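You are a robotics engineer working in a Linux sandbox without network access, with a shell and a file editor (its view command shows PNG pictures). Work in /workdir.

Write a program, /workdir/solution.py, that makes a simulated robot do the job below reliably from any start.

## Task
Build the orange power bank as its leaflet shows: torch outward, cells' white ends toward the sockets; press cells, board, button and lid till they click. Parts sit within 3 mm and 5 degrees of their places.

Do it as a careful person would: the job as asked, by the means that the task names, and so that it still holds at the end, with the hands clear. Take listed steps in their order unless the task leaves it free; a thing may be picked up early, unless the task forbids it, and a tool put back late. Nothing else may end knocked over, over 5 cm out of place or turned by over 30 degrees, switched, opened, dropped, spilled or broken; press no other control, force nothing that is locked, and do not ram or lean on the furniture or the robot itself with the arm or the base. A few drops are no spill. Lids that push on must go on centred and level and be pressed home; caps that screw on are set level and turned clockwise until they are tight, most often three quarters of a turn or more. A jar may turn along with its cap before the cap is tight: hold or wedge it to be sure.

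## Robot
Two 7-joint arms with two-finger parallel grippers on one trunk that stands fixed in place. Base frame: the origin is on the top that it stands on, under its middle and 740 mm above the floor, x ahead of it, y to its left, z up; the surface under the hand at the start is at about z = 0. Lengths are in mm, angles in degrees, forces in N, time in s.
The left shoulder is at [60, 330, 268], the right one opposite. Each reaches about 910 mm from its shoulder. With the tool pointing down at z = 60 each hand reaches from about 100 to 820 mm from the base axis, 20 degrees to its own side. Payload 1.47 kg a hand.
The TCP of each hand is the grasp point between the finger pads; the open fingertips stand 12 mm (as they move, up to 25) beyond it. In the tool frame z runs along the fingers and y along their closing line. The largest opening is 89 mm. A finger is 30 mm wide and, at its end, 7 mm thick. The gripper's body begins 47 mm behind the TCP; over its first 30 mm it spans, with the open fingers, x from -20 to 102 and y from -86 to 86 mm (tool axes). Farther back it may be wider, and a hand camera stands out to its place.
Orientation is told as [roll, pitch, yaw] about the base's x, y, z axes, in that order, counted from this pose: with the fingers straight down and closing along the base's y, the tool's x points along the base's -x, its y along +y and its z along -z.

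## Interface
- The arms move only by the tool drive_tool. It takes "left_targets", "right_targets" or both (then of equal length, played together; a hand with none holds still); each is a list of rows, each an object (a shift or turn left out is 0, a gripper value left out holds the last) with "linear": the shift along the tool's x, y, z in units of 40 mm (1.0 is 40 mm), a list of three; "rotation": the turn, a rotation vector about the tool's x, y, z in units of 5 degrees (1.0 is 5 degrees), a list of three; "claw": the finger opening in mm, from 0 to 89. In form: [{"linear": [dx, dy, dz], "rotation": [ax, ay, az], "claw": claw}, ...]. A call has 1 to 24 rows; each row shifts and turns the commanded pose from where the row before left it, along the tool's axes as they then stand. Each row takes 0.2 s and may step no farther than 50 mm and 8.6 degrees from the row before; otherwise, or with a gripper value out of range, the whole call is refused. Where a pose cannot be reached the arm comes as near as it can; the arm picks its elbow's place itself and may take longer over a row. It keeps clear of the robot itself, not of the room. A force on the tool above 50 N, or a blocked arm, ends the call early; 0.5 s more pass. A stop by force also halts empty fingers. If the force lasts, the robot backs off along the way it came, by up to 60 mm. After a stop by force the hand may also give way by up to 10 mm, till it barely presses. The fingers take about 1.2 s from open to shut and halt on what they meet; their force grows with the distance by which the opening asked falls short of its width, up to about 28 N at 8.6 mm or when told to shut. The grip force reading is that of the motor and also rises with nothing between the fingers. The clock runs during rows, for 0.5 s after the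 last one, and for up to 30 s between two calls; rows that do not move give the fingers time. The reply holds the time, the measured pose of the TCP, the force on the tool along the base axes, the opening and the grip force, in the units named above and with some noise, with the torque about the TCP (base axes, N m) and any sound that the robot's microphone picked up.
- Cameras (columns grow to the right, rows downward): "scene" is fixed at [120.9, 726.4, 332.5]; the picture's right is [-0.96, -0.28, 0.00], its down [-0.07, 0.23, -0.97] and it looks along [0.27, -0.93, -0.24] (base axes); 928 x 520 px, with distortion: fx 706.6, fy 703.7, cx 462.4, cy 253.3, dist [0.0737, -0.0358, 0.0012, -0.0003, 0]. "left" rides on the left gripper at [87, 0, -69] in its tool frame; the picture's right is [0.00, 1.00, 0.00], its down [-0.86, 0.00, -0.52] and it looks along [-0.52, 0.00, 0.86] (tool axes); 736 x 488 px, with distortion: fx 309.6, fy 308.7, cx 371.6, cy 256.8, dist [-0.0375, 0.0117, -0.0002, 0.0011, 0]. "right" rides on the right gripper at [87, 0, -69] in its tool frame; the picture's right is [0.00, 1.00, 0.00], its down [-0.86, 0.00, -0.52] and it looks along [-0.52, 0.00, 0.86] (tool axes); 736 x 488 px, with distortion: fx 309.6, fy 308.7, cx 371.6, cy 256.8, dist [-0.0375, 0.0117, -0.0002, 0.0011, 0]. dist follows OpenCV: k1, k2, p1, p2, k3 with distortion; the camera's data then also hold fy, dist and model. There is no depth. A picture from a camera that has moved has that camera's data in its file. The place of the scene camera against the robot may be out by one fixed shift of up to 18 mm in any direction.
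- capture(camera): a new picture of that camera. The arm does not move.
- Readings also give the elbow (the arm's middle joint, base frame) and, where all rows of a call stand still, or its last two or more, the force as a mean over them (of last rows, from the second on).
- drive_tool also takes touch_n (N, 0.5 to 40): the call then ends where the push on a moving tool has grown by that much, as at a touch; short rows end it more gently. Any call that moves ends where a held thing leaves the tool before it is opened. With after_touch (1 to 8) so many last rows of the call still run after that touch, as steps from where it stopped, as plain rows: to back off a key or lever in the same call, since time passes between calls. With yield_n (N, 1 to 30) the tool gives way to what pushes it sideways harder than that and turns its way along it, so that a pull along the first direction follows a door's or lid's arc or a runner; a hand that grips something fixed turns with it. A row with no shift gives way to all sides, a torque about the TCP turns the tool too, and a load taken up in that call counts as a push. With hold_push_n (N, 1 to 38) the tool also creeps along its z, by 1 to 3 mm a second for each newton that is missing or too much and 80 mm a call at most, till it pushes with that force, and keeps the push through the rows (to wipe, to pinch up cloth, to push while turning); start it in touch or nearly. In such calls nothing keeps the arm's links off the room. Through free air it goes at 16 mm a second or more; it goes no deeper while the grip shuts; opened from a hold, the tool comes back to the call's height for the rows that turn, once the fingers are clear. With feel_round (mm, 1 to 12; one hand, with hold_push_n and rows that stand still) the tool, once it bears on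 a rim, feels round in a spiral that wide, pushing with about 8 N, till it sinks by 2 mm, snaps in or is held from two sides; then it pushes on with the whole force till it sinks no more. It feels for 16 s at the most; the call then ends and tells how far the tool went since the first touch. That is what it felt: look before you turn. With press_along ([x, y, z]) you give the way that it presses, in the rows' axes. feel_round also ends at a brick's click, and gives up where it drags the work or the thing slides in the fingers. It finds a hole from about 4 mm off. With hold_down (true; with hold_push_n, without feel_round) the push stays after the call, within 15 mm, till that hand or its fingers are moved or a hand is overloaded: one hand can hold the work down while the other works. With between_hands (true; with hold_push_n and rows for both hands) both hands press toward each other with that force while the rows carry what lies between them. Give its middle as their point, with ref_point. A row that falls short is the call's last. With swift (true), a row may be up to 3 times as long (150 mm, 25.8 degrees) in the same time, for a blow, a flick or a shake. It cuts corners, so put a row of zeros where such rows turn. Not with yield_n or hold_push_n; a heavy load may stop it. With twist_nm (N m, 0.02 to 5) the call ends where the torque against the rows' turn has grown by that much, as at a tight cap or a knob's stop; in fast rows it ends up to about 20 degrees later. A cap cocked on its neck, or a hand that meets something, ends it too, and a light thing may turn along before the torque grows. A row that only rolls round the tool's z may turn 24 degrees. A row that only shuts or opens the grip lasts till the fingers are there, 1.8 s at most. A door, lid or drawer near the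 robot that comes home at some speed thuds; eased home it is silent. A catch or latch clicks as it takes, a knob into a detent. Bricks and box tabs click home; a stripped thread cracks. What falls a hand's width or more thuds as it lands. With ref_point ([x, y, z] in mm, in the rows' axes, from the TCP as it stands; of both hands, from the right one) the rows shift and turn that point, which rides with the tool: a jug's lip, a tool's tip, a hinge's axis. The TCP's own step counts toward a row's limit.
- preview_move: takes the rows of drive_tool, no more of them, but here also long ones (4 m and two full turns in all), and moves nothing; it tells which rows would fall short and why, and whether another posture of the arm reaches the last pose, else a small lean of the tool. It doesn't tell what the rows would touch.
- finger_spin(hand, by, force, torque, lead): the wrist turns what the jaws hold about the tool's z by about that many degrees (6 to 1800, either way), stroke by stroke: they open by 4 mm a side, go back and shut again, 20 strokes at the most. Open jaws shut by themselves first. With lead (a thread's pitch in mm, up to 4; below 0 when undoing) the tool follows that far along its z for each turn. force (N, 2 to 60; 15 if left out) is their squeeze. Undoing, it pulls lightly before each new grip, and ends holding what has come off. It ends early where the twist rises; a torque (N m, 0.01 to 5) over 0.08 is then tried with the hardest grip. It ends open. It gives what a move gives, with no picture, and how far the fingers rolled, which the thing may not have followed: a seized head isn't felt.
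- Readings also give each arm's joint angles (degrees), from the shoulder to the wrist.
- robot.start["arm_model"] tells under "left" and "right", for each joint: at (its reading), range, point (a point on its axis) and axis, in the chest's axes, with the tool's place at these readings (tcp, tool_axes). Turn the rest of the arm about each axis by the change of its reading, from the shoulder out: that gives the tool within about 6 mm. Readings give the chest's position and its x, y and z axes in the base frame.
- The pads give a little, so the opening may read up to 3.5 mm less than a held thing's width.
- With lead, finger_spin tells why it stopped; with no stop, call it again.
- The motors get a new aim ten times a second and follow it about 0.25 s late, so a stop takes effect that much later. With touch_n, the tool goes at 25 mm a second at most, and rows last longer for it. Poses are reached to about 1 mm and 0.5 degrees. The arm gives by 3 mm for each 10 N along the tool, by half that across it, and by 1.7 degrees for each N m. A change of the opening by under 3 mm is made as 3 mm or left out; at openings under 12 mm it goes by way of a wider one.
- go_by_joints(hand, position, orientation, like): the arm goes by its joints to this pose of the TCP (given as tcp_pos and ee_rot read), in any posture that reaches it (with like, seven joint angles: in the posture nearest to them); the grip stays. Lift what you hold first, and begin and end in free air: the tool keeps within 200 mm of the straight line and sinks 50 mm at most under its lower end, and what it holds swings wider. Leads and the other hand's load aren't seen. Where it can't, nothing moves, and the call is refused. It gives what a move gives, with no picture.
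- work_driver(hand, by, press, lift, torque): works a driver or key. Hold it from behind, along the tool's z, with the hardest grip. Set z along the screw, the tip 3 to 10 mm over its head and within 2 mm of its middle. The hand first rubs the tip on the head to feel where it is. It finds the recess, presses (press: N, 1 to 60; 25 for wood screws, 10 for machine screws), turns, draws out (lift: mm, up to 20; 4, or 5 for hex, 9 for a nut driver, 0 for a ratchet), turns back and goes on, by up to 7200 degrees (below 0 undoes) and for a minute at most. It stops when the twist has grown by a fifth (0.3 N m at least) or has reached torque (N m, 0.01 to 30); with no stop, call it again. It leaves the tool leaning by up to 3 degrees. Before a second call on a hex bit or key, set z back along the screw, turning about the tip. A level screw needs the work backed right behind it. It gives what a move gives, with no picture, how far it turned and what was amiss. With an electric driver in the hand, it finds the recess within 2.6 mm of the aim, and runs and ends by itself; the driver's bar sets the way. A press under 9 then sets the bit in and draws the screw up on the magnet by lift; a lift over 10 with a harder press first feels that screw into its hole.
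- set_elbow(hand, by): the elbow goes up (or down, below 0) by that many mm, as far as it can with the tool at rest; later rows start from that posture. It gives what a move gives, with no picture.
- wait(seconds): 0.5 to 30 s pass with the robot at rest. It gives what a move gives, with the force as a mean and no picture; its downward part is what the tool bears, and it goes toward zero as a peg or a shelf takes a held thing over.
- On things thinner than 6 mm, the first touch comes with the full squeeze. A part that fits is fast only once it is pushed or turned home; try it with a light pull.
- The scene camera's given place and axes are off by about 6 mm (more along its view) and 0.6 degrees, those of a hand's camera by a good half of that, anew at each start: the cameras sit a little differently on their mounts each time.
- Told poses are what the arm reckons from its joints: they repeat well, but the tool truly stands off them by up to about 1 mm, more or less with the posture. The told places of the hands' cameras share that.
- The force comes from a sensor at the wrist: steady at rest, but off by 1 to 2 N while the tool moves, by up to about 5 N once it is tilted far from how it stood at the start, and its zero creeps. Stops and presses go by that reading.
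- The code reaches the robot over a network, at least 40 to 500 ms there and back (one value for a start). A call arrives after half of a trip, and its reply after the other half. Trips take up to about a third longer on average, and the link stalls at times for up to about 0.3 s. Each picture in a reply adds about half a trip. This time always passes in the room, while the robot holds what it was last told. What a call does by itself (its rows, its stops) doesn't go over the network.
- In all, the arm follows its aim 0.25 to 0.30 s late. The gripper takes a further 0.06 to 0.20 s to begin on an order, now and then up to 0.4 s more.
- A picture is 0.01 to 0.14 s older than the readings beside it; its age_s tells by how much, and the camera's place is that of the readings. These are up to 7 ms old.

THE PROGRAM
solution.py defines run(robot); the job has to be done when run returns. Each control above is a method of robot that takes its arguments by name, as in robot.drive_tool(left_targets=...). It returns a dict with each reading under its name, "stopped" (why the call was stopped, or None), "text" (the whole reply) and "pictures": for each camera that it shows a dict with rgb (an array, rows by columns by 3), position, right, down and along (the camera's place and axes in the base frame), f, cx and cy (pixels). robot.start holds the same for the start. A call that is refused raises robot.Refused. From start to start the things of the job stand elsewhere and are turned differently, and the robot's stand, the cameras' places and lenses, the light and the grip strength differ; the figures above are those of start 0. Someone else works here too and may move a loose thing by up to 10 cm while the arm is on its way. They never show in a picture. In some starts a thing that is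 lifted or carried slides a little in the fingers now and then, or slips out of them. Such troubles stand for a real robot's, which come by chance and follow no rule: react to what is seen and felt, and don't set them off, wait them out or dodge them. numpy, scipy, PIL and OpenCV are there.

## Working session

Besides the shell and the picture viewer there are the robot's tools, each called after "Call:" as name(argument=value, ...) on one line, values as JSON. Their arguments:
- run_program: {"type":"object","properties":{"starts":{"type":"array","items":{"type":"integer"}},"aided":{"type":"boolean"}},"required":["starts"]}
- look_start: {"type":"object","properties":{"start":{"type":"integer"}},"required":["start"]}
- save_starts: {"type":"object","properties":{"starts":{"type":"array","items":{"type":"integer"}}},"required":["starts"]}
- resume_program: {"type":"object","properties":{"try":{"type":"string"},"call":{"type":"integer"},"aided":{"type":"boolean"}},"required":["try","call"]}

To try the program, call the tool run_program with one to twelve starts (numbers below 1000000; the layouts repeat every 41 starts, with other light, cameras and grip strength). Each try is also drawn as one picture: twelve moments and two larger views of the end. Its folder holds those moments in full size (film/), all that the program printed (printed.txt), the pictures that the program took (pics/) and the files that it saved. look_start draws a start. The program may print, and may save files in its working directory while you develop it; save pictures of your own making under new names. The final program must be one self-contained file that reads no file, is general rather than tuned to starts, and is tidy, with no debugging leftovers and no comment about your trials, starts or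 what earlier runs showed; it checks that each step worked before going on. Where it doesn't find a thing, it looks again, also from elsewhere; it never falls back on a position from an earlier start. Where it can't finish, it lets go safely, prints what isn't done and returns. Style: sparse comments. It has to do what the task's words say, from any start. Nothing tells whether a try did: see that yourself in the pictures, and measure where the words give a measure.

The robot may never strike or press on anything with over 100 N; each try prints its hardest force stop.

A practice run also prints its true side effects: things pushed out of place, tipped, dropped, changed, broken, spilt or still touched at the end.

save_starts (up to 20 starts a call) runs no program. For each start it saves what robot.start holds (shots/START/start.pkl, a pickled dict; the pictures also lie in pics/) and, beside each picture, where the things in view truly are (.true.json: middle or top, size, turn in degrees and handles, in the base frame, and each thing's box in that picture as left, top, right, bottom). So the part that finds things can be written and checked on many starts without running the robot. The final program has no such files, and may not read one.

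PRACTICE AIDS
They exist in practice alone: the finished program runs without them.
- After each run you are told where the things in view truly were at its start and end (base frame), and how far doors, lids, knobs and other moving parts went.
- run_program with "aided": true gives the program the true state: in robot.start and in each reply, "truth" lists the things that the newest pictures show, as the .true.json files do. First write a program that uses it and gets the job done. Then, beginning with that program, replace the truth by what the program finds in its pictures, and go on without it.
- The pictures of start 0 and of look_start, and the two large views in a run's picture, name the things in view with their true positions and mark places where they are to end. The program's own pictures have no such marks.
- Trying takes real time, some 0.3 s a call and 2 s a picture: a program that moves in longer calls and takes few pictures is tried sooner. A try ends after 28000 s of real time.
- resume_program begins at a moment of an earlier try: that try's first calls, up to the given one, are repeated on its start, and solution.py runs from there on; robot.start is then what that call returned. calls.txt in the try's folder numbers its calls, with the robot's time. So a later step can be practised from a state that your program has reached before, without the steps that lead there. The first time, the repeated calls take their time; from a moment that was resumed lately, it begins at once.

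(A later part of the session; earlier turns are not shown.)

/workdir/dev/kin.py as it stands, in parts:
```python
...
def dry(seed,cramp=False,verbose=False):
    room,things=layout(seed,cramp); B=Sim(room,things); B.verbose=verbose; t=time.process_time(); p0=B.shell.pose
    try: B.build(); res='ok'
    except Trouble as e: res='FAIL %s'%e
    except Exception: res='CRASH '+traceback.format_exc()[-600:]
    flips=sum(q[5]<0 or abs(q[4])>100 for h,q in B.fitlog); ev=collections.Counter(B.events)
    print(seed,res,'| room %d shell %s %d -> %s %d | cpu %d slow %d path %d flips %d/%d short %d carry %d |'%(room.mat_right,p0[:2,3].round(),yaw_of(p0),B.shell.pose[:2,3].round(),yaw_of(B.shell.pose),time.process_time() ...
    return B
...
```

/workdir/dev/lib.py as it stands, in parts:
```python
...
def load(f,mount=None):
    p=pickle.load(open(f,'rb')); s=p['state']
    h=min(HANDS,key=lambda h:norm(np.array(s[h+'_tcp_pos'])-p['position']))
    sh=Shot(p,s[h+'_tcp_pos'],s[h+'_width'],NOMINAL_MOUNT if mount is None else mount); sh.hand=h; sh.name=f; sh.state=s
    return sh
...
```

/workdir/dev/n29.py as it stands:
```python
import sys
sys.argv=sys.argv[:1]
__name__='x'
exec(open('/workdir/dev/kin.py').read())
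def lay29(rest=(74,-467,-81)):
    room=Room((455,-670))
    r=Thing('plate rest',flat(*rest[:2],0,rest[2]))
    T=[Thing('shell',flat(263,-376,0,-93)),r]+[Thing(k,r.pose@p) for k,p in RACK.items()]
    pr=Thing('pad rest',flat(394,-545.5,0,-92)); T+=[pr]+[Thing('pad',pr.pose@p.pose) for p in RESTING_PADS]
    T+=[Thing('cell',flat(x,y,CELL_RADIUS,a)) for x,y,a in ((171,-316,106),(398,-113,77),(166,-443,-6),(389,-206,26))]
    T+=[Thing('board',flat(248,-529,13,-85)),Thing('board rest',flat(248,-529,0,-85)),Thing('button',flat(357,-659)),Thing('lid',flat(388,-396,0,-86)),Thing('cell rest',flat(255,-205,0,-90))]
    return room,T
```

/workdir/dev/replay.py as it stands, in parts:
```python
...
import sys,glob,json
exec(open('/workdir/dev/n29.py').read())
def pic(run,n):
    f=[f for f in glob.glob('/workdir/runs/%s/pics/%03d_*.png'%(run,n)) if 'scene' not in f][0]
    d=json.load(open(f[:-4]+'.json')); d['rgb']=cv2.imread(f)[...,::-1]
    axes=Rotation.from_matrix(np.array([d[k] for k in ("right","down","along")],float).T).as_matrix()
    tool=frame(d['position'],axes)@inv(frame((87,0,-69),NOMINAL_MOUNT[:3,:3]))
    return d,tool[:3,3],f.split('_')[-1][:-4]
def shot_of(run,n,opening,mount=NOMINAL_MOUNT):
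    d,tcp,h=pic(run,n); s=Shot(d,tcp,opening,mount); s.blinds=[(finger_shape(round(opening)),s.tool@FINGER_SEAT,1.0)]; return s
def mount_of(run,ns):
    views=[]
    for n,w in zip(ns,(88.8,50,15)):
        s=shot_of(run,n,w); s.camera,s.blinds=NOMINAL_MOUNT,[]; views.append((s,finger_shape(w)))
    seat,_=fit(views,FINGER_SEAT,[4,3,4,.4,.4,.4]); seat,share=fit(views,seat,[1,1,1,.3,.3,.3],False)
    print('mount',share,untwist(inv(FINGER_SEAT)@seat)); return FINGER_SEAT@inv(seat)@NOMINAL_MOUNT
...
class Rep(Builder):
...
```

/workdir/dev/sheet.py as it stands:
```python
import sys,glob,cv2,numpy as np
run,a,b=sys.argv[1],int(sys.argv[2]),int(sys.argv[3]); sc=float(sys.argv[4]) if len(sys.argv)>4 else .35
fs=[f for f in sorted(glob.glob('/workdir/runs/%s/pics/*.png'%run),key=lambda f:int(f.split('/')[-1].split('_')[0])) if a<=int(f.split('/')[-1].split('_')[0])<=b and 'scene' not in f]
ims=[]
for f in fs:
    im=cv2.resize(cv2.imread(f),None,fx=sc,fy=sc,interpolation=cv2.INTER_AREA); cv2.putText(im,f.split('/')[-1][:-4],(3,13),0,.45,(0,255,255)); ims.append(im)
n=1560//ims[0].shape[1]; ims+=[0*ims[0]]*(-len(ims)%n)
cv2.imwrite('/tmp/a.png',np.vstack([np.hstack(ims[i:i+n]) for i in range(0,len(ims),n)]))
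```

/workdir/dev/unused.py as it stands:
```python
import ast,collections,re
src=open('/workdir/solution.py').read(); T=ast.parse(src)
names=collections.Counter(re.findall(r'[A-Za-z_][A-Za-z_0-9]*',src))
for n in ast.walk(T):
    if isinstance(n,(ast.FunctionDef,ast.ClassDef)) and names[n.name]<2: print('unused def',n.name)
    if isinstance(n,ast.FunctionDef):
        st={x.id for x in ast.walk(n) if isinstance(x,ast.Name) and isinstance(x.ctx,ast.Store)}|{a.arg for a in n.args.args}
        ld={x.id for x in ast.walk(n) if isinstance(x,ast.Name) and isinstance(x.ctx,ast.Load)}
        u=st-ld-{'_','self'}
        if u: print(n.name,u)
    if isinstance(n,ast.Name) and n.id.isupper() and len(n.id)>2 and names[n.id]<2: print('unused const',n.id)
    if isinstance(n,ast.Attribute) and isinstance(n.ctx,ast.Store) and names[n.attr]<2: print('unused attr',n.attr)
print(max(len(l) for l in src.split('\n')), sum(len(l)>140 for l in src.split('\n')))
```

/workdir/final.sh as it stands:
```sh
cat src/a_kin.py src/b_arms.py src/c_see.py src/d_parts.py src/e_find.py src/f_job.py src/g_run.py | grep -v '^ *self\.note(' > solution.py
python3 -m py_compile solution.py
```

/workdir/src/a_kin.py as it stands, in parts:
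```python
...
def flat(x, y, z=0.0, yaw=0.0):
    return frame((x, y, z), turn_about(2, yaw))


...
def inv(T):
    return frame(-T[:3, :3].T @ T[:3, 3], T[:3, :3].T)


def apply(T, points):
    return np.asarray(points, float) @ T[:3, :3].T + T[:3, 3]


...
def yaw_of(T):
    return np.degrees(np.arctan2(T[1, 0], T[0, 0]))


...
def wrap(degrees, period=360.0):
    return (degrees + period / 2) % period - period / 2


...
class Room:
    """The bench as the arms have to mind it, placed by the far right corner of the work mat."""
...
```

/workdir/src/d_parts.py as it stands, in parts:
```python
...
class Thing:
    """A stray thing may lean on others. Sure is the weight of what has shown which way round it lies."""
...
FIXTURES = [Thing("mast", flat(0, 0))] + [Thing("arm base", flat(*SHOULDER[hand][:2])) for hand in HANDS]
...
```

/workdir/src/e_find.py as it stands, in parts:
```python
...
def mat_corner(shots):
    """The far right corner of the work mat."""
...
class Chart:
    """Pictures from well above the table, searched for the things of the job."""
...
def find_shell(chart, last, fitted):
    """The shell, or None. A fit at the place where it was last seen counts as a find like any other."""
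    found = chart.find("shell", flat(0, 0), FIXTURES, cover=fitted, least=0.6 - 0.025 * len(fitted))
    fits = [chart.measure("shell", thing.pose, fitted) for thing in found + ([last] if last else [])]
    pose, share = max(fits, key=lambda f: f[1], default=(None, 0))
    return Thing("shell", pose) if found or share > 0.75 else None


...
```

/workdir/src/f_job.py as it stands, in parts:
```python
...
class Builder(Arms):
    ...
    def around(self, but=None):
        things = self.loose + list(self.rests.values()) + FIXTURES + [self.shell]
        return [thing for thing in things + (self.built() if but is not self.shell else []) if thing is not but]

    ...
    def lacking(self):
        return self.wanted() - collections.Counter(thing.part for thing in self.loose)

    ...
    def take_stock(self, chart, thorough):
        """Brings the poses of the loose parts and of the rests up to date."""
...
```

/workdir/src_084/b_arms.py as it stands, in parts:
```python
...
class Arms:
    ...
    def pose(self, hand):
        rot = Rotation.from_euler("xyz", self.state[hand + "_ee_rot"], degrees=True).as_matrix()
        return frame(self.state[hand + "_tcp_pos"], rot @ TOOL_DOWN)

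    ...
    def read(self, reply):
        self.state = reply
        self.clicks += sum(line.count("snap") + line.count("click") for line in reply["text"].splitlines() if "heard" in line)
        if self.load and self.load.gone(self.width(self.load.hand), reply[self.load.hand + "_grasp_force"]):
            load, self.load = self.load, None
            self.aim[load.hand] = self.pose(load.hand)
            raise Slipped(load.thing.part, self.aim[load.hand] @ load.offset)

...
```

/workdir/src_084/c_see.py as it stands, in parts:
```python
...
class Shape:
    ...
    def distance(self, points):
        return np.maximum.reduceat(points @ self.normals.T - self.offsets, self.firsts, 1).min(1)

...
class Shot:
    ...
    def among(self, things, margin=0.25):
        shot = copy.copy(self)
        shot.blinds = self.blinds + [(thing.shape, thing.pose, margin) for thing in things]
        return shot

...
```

```bash
cd /workdir; cat > dev/moved.py <<'E'
"""Dry runs with the shell anywhere on the mat and one thing moved by up to 10 cm."""
import sys
ARGS=sys.argv[1:]
exec(open('/workdir/dev/n29.py').read())
base=layout
def layout(seed,cramp=False):
    room,T=base(seed); r=np.random.default_rng(seed+77777)
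    def ok(t,old,gap):
        P=apply(t.pose,t.shape.points[::3])
        return (P[:,0].max()<room.front+15 and P[:,1].min()>room.mat_right-40 and P[:,1].max()<room.mat_right+790 and P[:,0].min()>-10
                and all(o.shape.distance(apply(inv(o.pose),P)).min()>(35 if o in FIXTURES else gap) for o in T+FIXTURES if o is not old))
    def replace(old,make,gap):
        for _ in range(3000):
            t=Thing(old.kind,make())
            if ok(t,old,gap): T[T.index(old)]=t; return t
        return old
    sh=[t for t in T if t.kind=='shell'][0]
    box_=[((380,500),(-10,120)),((400,500),(0,600)),((100,480),(-20,40)),((100,480),(520,680))][seed%4]
    replace(sh,lambda:flat(r.uniform(*box_[0]),room.mat_right+r.uniform(*box_[1]),0,r.uniform(0,360)),15)
    t=[t for t in T if t.kind in('cell','lid','button')][r.integers(6)]
    ys=(620,770) if t.kind=='cell' else (-30,690)
    t=replace(t,lambda:flat(r.uniform(40,room.front),room.mat_right+r.uniform(*ys),t.pose[2,3],r.uniform(0,360)),8)
    print(seed,'moved',t.kind,t.pose[:2,3].round()-[0,room.mat_right],round(yaw_of(t.pose)),end=' | ')
    return room,T
for seed in eval(ARGS[0]): dry(seed,False,len(ARGS)>1)
E
(timeout 540 python3 dev/moved.py "range(0,60,2)" > /tmp/m0.txt 2>&1 &) ; timeout 540 python3 dev/moved.py "range(1,60,2)" > /tmp/m1.txt 2>&1; cat /tmp/m0.txt /tmp/m1.txt | cut -c1-260
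```

```text
0 moved cell [377. 653.] 38 | 0 ok | room -620 shell [ 360. -598.] -6 -> [ 360. -598.] -6 | cpu 36 slow 1 path 2968 flips 2/28 short 0 carry 5098 | TOUR 8:butt L764 x181 z135
2 moved cell [294. 643.] 130 | 2 ok | room -420 shell [ 361. -405.] 13 -> [ 401. -305.] 88 | cpu 35 slow 2 path 3507 flips 2/31 short 0 carry 4694 | 0:shell to 401 -305 88, TOUR 11:lid L764 x67 z172
4 moved cell [189. 720.] 162 | 4 ok | room -720 shell [ 385. -707.] -4 -> [ 265. -647.] -34 | cpu 27 slow 0 path 2415 flips 0/30 short 0 carry 3347 | 0:shell to 265 -646 -34, TOUR 5:cell L790 x189 z77
6 moved button [314. 625.] -113 | 6 ok | room -520 shell [ 364. -502.] 3 -> [ 364. -502.] 3 | cpu 33 slow 0 path 2282 flips 0/29 short 0 carry 4019 | 
8 moved lid [299. 651.] 64 | 8 ok | room -420 shell [  54. -145.] -3 -> [ 234. -165.] -3 | cpu 21 slow 0 path 2234 flips 0/30 short 0 carry 2987 | 0:shell to 234 -164 -3
10 moved cell [466. 673.] 172 | 10 ok | room -720 shell [ 131. -692.] -26 -> [ 191. -652.] -26 | cpu 21 slow 0 path 2712 flips 1/30 short 0 carry 5030 | 0:shell to 191 -651 -26, TOUR 3:cell L798 x148 z127
12 moved cell [121. 621.] -135 | 12 FAIL no hand reaches round the closed bank | room -420 shell [ 485. -326.] -85 -> [ 485. -326.] -85 | cpu 50 slow 0 path 8217 flips 1/82 short 0 carry 4624 | TOUR 6:cell L859 x125 z185, TOUR 8:butt L765 x94 z100, 12:no hand 
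14 moved button [100. 163.] 107 | 14 ok | room -670 shell [ 245. -670.] 9 -> [ 245. -630.] 9 | cpu 27 slow 0 path 3035 flips 4/30 short 0 carry 4284 | 0:shell to 245 -629 9
16 moved cell [382. 739.] -67 | 16 ok | room -520 shell [ 224. -222.] 138 -> [ 224. -222.] 138 | cpu 26 slow 0 path 3827 flips 6/29 short 0 carry 5101 | TOUR 8:butt L813 x170 z185
18 moved cell [131. 678.] -157 | 18 ok | room -470 shell [ 185. -469.] -6 -> [ 225. -209.] -6 | cpu 28 slow 0 path 3310 flips 0/31 short 0 carry 3770 | 0:shell to 225 -208 -6
20 moved button [409. 151.] 164 | 20 ok | room -420 shell [188. -85.] 34 -> [188. -85.] 34 | cpu 22 slow 0 path 2574 flips 0/28 short 0 carry 3167 | 
22 moved cell [374. 669.] 111 | 22 ok | room -420 shell [ 379. -390.] 152 -> [ 259. -330.] 137 | cpu 31 slow 0 path 3531 flips 2/31 short 0 carry 4498 | 0:shell to 259 -329 137
24 moved cell [186. 677.] -137 | 24 ok | room -420 shell [ 385. -403.] -168 -> [ 385. -123.] -168 | cpu 24 slow 0 path 2950 flips 0/31 short 0 carry 3245 | 0:shell to 384 -123 -168
26 moved cell [325. 758.] 24 | 26 ok | room -470 shell [ 333. -122.] 170 -> [ 333. -122.] 170 | cpu 14 slow 0 path 2318 flips 0/29 short 0 carry 3224 | 
28 moved cell [342. 741.] -138 | 28 ok | room -670 shell [ 448. -610.] -121 -> [ 468. -190.] -91 | cpu 29 slow 0 path 3045 flips 0/30 short 0 carry 4381 | 0:shell to 468 -189 -91
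1 moved cell [180. 713.] 54 | 1 ok | room -520 shell [402.  68.] -147 -> [402.  68.] -147 | cpu 21 slow 1 path 2466 flips 1/29 short 0 carry 4963 | TOUR 0:torc L758 x254 z122
3 moved button [333. 203.] 27 | 3 ok | room -420 shell [165. 195.] 58 -> [165. 195.] 58 | cpu 35 slow 0 path 4090 flips 7/29 short 0 carry 7491 | TOUR 1:cont L722 x155 z299, TOUR 2:sock L853 x174 z262, TOUR 7:boar L817 x202 z275, TOUR 8:butt L830 x201 z289, TO
5 moved lid [240. 678.] 67 | 5 ok | room -670 shell [416. -75.] 170 -> [396. -75.] 170 | cpu 19 slow 0 path 3280 flips 1/30 short 0 carry 6165 | 0:shell to 395 -75 170, TOUR 5:cell L827 x72 z124, TOUR 6:cell L789 x115 z111
7 moved cell [393. 743.] 97 | 7 ok | room -620 shell [413. -89.] 74 -> [413. -89.] 74 | cpu 21 slow 1 path 3934 flips 1/28 short 0 carry 5578 | TOUR 6:cell L1039 x138 z142
9 moved cell [481. 714.] -116 | 9 ok | room -670 shell [ 412. -494.] 38 -> [ 412. -494.] 38 | cpu 26 slow 0 path 2892 flips 3/28 short 0 carry 4212 | TOUR 1:cont L637 x178 z276
11 moved cell [327. 758.] 1 | 11 ok | room -420 shell [285. 240.] -4 -> [285. 240.] -4 | cpu 29 slow 0 path 3639 flips 1/29 short 0 carry 5938 | 
13 moved cell [384. 761.] 137 | 13 ok | room -670 shell [  88. -542.] -99 -> [ 188. -562.] -69 | cpu 29 slow 0 path 2663 flips 2/30 short 0 carry 3440 | 0:shell to 187 -562 -69, TOUR 6:cell L795 x205 z228
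15 moved cell [318. 686.] 137 | 15 ok | room -620 shell [390. -86.] 85 -> [390. -86.] 85 | cpu 20 slow 0 path 2787 flips 0/28 short 0 carry 5205 | 
17 moved cell [126. 709.] -78 | 17 ok | room -670 shell [ 427. -618.] 36 -> [ 427. -618.] 36 | cpu 24 slow 0 path 2805 flips 2/28 short 0 carry 5262 | TOUR 1:cont L866 x161 z239, TOUR 6:cell L848 x131 z134
19 moved cell [449. 697.] 90 | 19 ok | room -470 shell [231. 166.] 26 -> [231. 166.] 26 | cpu 22 slow 0 path 3130 flips 0/29 short 0 carry 5687 | 
21 moved cell [298. 657.] -77 | 21 ok | room -670 shell [416. -82.] -13 -> [416. -82.] -13 | cpu 20 slow 0 path 2824 flips 0/28 short 0 carry 4331 | 
23 moved lid [445. 304.] -81 | 23 ok | room -620 shell [231.  27.] 20 -> [231.  27.] 20 | cpu 21 slow 0 path 3102 flips 1/28 short 0 carry 6997 | TOUR 0:torc L825 x146 z119, TOUR 6:cell L1026 x149 z247
25 moved cell [393. 641.] -23 | 25 ok | room -420 shell [ 480. -181.] 95 -> [ 480. -181.] 95 | cpu 29 slow 0 path 2901 flips 1/29 short 0 carry 4282 | TOUR 8:butt L868 x103 z132
27 moved lid [253. 383.] 172 | 27 ok | room -620 shell [266.  22.] -85 -> [266.  22.] -85 | cpu 18 slow 0 path 2833 flips 1/28 short 0 carry 6243 | TOUR 0:torc L1144 x187 z271
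29 moved lid [243. 632.] 93 | 29 ok | room -420 shell [225. -75.] -165 -> [225. -75.] -165 | cpu 21 slow 0 path 2572 flips 0/29 short 0 carry 2920 | 
31 moved cell [394. 731.] 165 | 31 ok | room -720 shell [334. -82.] 172 -> [334. -82.] 172 | cpu 29 slow 0 path 3104 flips 2/28 short 0 carry 6540 | TOUR 0:torc L906 x149 z242, TOUR 1:cont L914 x149 z218, TOUR 2:sock L909 x148 z123
```

```bash
cd /workdir; cat > dev/reg.py <<'E'
"""First survey of unaided runs, searched again."""
import sys
ARGS=sys.argv[1:]
exec(open('/workdir/dev/replay.py').read())
del Thing.among
import io,contextlib
for run in ARGS:
    ns=sorted(int(f.split('/')[-1].split('_')[0]) for f in glob.glob('/workdir/runs/%s/pics/*.png'%run))
    ns=[n for n in ns if n>4][:16]; P=[(n,)+pic(run,n)[1:] for n in ns]; M={}; shots=[]; i=0
    with contextlib.redirect_stdout(io.StringIO()):
        while i<len(P):
            n,t,h=P[i]
            if t[2]<150: break
            if h not in M: M[h]=mount_of(run,ns[i:i+3]); i+=3; continue
            shots.append(shot_of(run,n,0,M[h]).among(FIXTURES,2.)); i+=1
        B=Rep(); B.mount=M; c=np.array(mat_corner(shots))-[5,0]; B.room=Room(c); t=time.process_time()
        C=Chart(shots,B.room); B.shell=find_shell(C,None,[]); B.take_stock(C,False)
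    print(run,len(shots),c,'%.0fs'%(time.process_time()-t),dict(B.lacking()),' '.join('%s(%d,%d,%d)'%(t.kind[:2],*(5*np.round(t.pose[:2,3]/5)),10*round(wrap(yaw_of(t.pose),180 if t.kind in('pad','cell rest','pad rest') else 1 if t.kind=='button' else 360)/10)) for t in sorted(B.around(),key=lambda t:(t.kind,t.pose[0,3]+t.pose[1,3]*.37)) if t not in FIXTURES),flush=True)
E
R=$(ls runs | grep -E '^08[45]_'); (SRC=/workdir/src_084 python3 dev/reg.py $R > /tmp/old.txt 2>&1 &); timeout 570 python3 dev/reg.py $R > /tmp/new.txt 2>&1; wc -l /tmp/old.txt /tmp/new.txt; python3 - <<'E'
for a,b in zip(open('/tmp/old.txt'),open('/tmp/new.txt')):
    A,B=a.split(),b.split(); print(A[0],A[1],[x for x in A if x not in B],[x for x in B if x not in A],'{}' in B)
E
```

```text
   22 /tmp/old.txt
   22 /tmp/new.txt
   44 total
084_start256 3 ['14s'] ['15s'] True
084_start260 3 ['13s'] ['15s'] True
084_start261 3 ['14s'] ['15s'] True
084_start262 3 [] [] True
084_start263 3 ['sh(360,-395,-180)'] ['sh(355,-395,-180)'] True
084_start264 3 ['13s', 'ce(100,-175,90)'] ['15s', 'ce(100,-170,90)'] True
084_start266 3 ['11s'] ['12s'] True
084_start267 3 [] [] True
084_start268 3 ['12s'] ['13s'] True
084_start270 3 ['13s', 'ce(475,-50,110)'] ['14s', 'ce(475,-45,110)'] True
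085_start271 3 ['13s', 'pa(450,-305,90)'] ['14s', 'pa(445,-305,90)'] True
085_start272 13 ['49s'] ['57s'] True
085_start273 3 ['14s'] ['15s'] True
085_start274 3 ['13s'] ['15s'] True
085_start276 3 [] [] True
085_start277 3 ['13s'] ['14s'] True
085_start278 5 ['19s'] ['20s'] True
085_start279 3 ['14s', 'pa(390,-390,70)'] ['15s', 'pa(395,-390,70)'] True
085_start280 3 ['13s'] ['14s'] True
085_start287 7 ['28s', 'pa(445,-305,90)'] ['31s', 'pa(445,-305,-90)'] True
085_start288 9 ['37s'] ['39s'] True
085_start289 3 ['13s'] ['14s'] True
```

```bash
cd /workdir; python3 dev/sheet.py 085_start274 120 420 0.3
```

```text
(no output)
```

View /tmp/a.png

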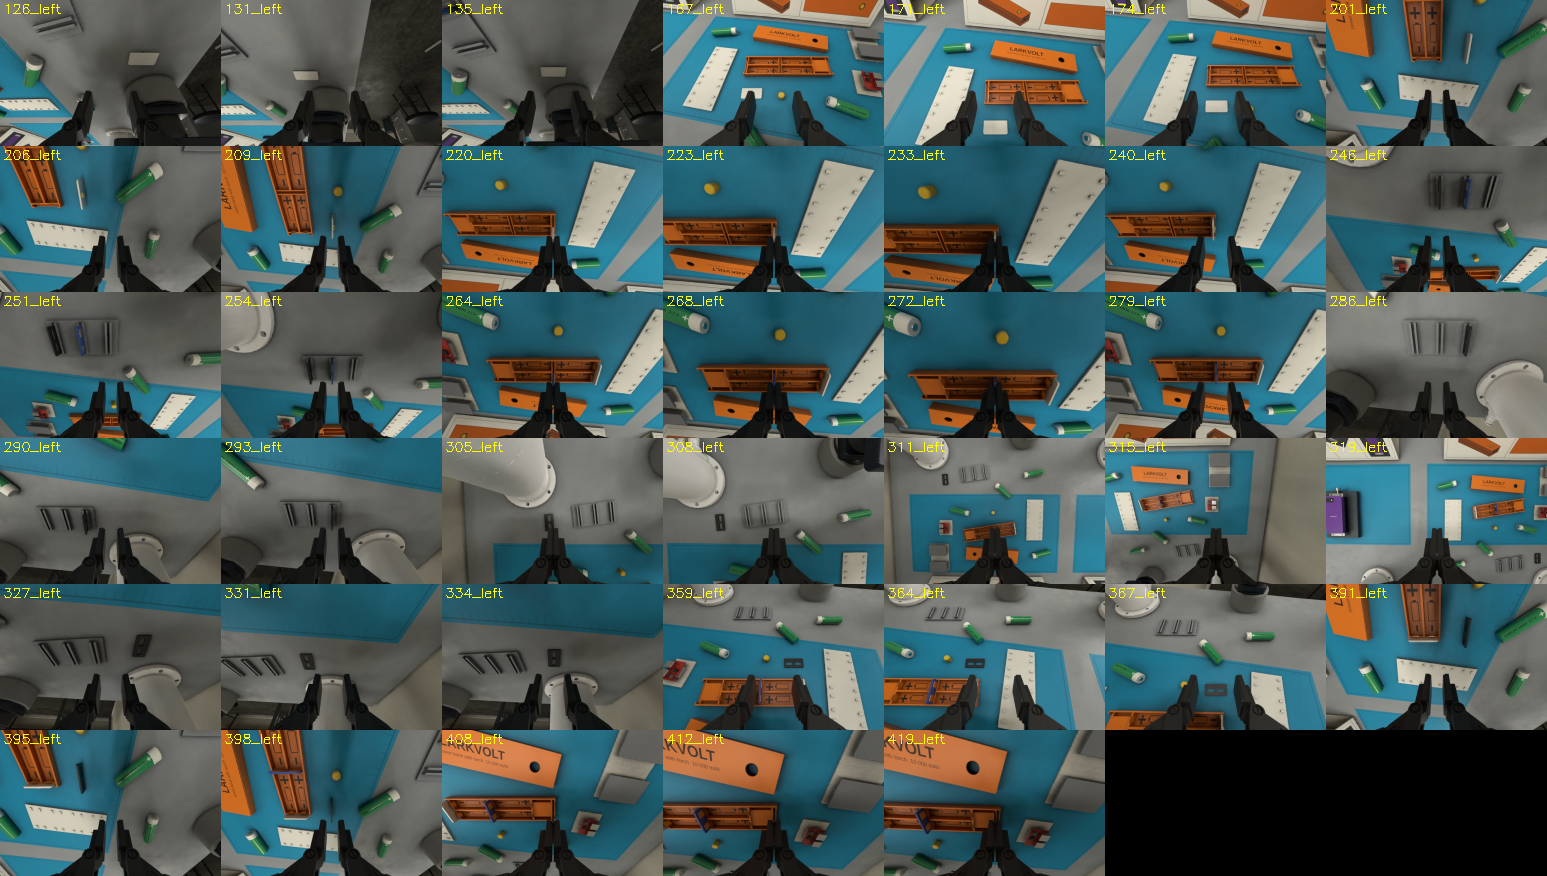

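```bash
cd /workdir; python3 - <<'E'
import cv2,numpy as np
def crop(run,f,u,v,r=45):
    im=cv2.imread('runs/%s/pics/%s.png'%(run,f)); u,v=int(u),int(v)
    c=im[v-r:v+r,u-r:u+r].astype(float); c=np.clip(255*(c/140)**.8,0,255).astype(np.uint8)
    c=cv2.resize(c,(380,380),interpolation=cv2.INTER_CUBIC); cv2.putText(c,run[4:]+' '+f,(3,15),0,.5,(0,255,255)); return c
k=1/.3
a=[crop('085_start274','327_left',142*k,(645-584)*k),crop('085_start274','334_left',(554-442)*k,(657-584)*k),crop('085_start274','367_left',(1215-1105)*k,(689-584)*k),crop('085_start274','395_left',80*k,(777-730)*k,70)]
b=[crop('083_start252','243_right',(331-221)*k,(397-292)*k),crop('083_start252','600_left',(805-663)*k,(642-584)*k),crop('083_start252','643_right',(331-221)*k,(836-730)*k),crop('083_start252','194_left',(333-221)*k,(228-146)*k)]
cv2.imwrite('/tmp/a.png',np.vstack([np.hstack(a),np.hstack(b)]))
E
grep -h -o '"name": "black socket plate"[^}]*}' -r shots/0 shots/5 | head -3; python3 - <<'E'
import json,glob
for f in glob.glob('/workdir/shots/*/**/*.true.json',recursive=True)[:40]:
    d=json.load(open(f)); d=d if isinstance(d,list) else d.get('things',d)
    for t in d:
        if 'plate' in t['name'] and 'rest' not in t['name']: print(t)
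    if any('socket' in t['name'] for t in d): break
E
```

```text
"name": "black socket plate", "centre": [204.0, -348.0, 15.0], "size": [2.0, 41.0, 21.0], "yaw": -84.0, "tilt": 0, "foot_top_z": [4.0, 25.0], "box": [596, 268, 624, 277]}
"name": "black socket plate", "centre": [204.0, -348.0, 15.0], "size": [2.0, 41.0, 21.0], "yaw": -84.0, "tilt": 0, "foot_top_z": [4.0, 25.0]}
"name": "black socket plate", "centre": [204.0, -348.0, 15.0], "size": [2.0, 41.0, 21.0], "yaw": -84.0, "tilt": 0, "foot_top_z": [4.0, 25.0]}
{'name': 'white torch plate', 'centre': [219.0, -506.0, 15.0], 'size': [2.0, 41.0, 21.0], 'yaw': -103.0, 'tilt': 0, 'foot_top_z': [4.0, 25.0]}
{'name': 'blue contact plate', 'centre': [210.0, -543.0, 15.0], 'size': [2.0, 41.0, 21.0], 'yaw': -103.0, 'tilt': 0, 'foot_top_z': [4.0, 25.0]}
{'name': 'black socket plate', 'centre': [202.0, -580.0, 15.0], 'size': [2.0, 41.0, 21.0], 'yaw': -103.0, 'tilt': 0, 'foot_top_z': [4.0, 25.0]}
```

View /tmp/a.png

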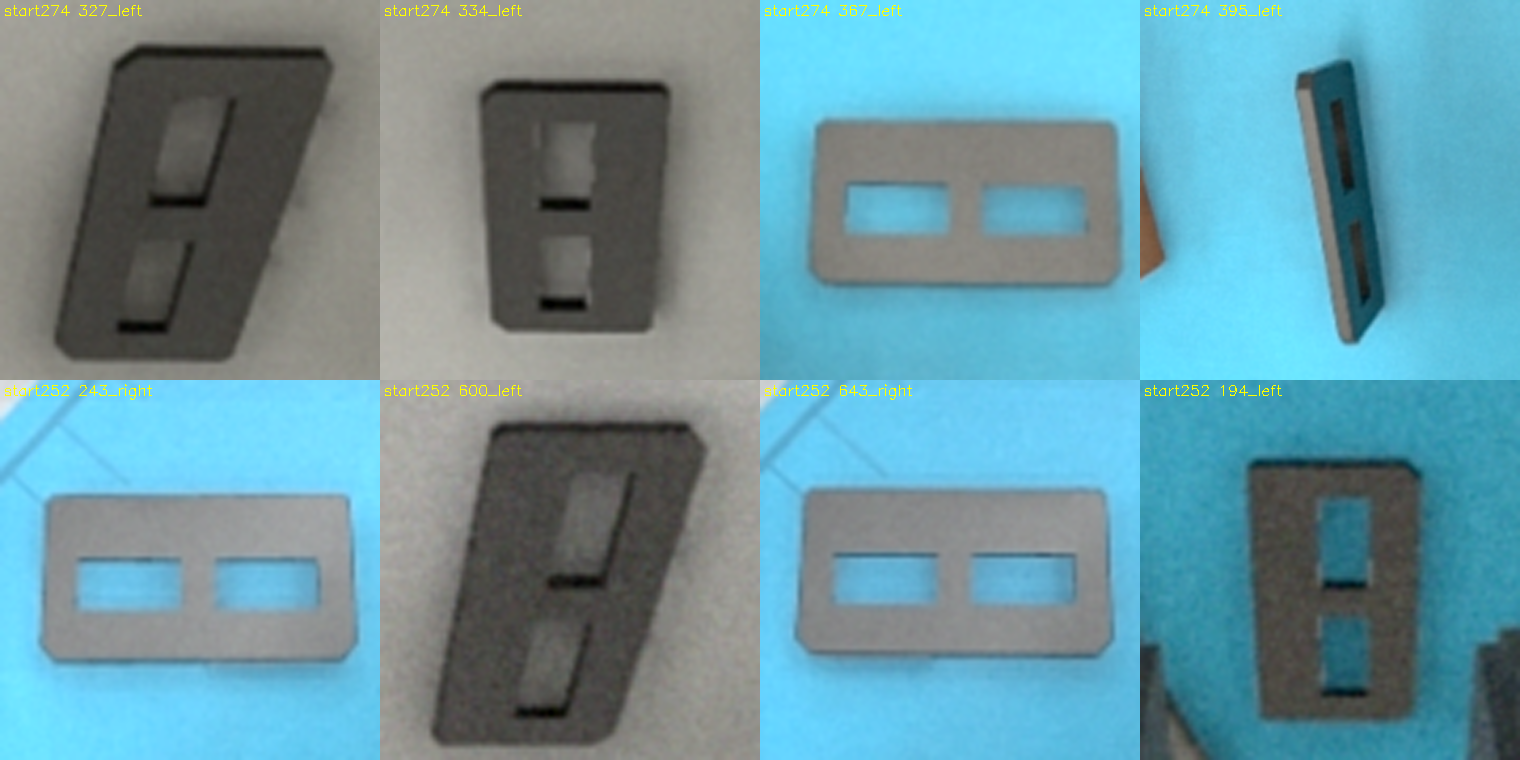

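```bash
cd /workdir; sh final.sh; python3 dev/unused.py; rm -rf src_086; cp -r src src_086
```

```text
unused def run
150 11
```

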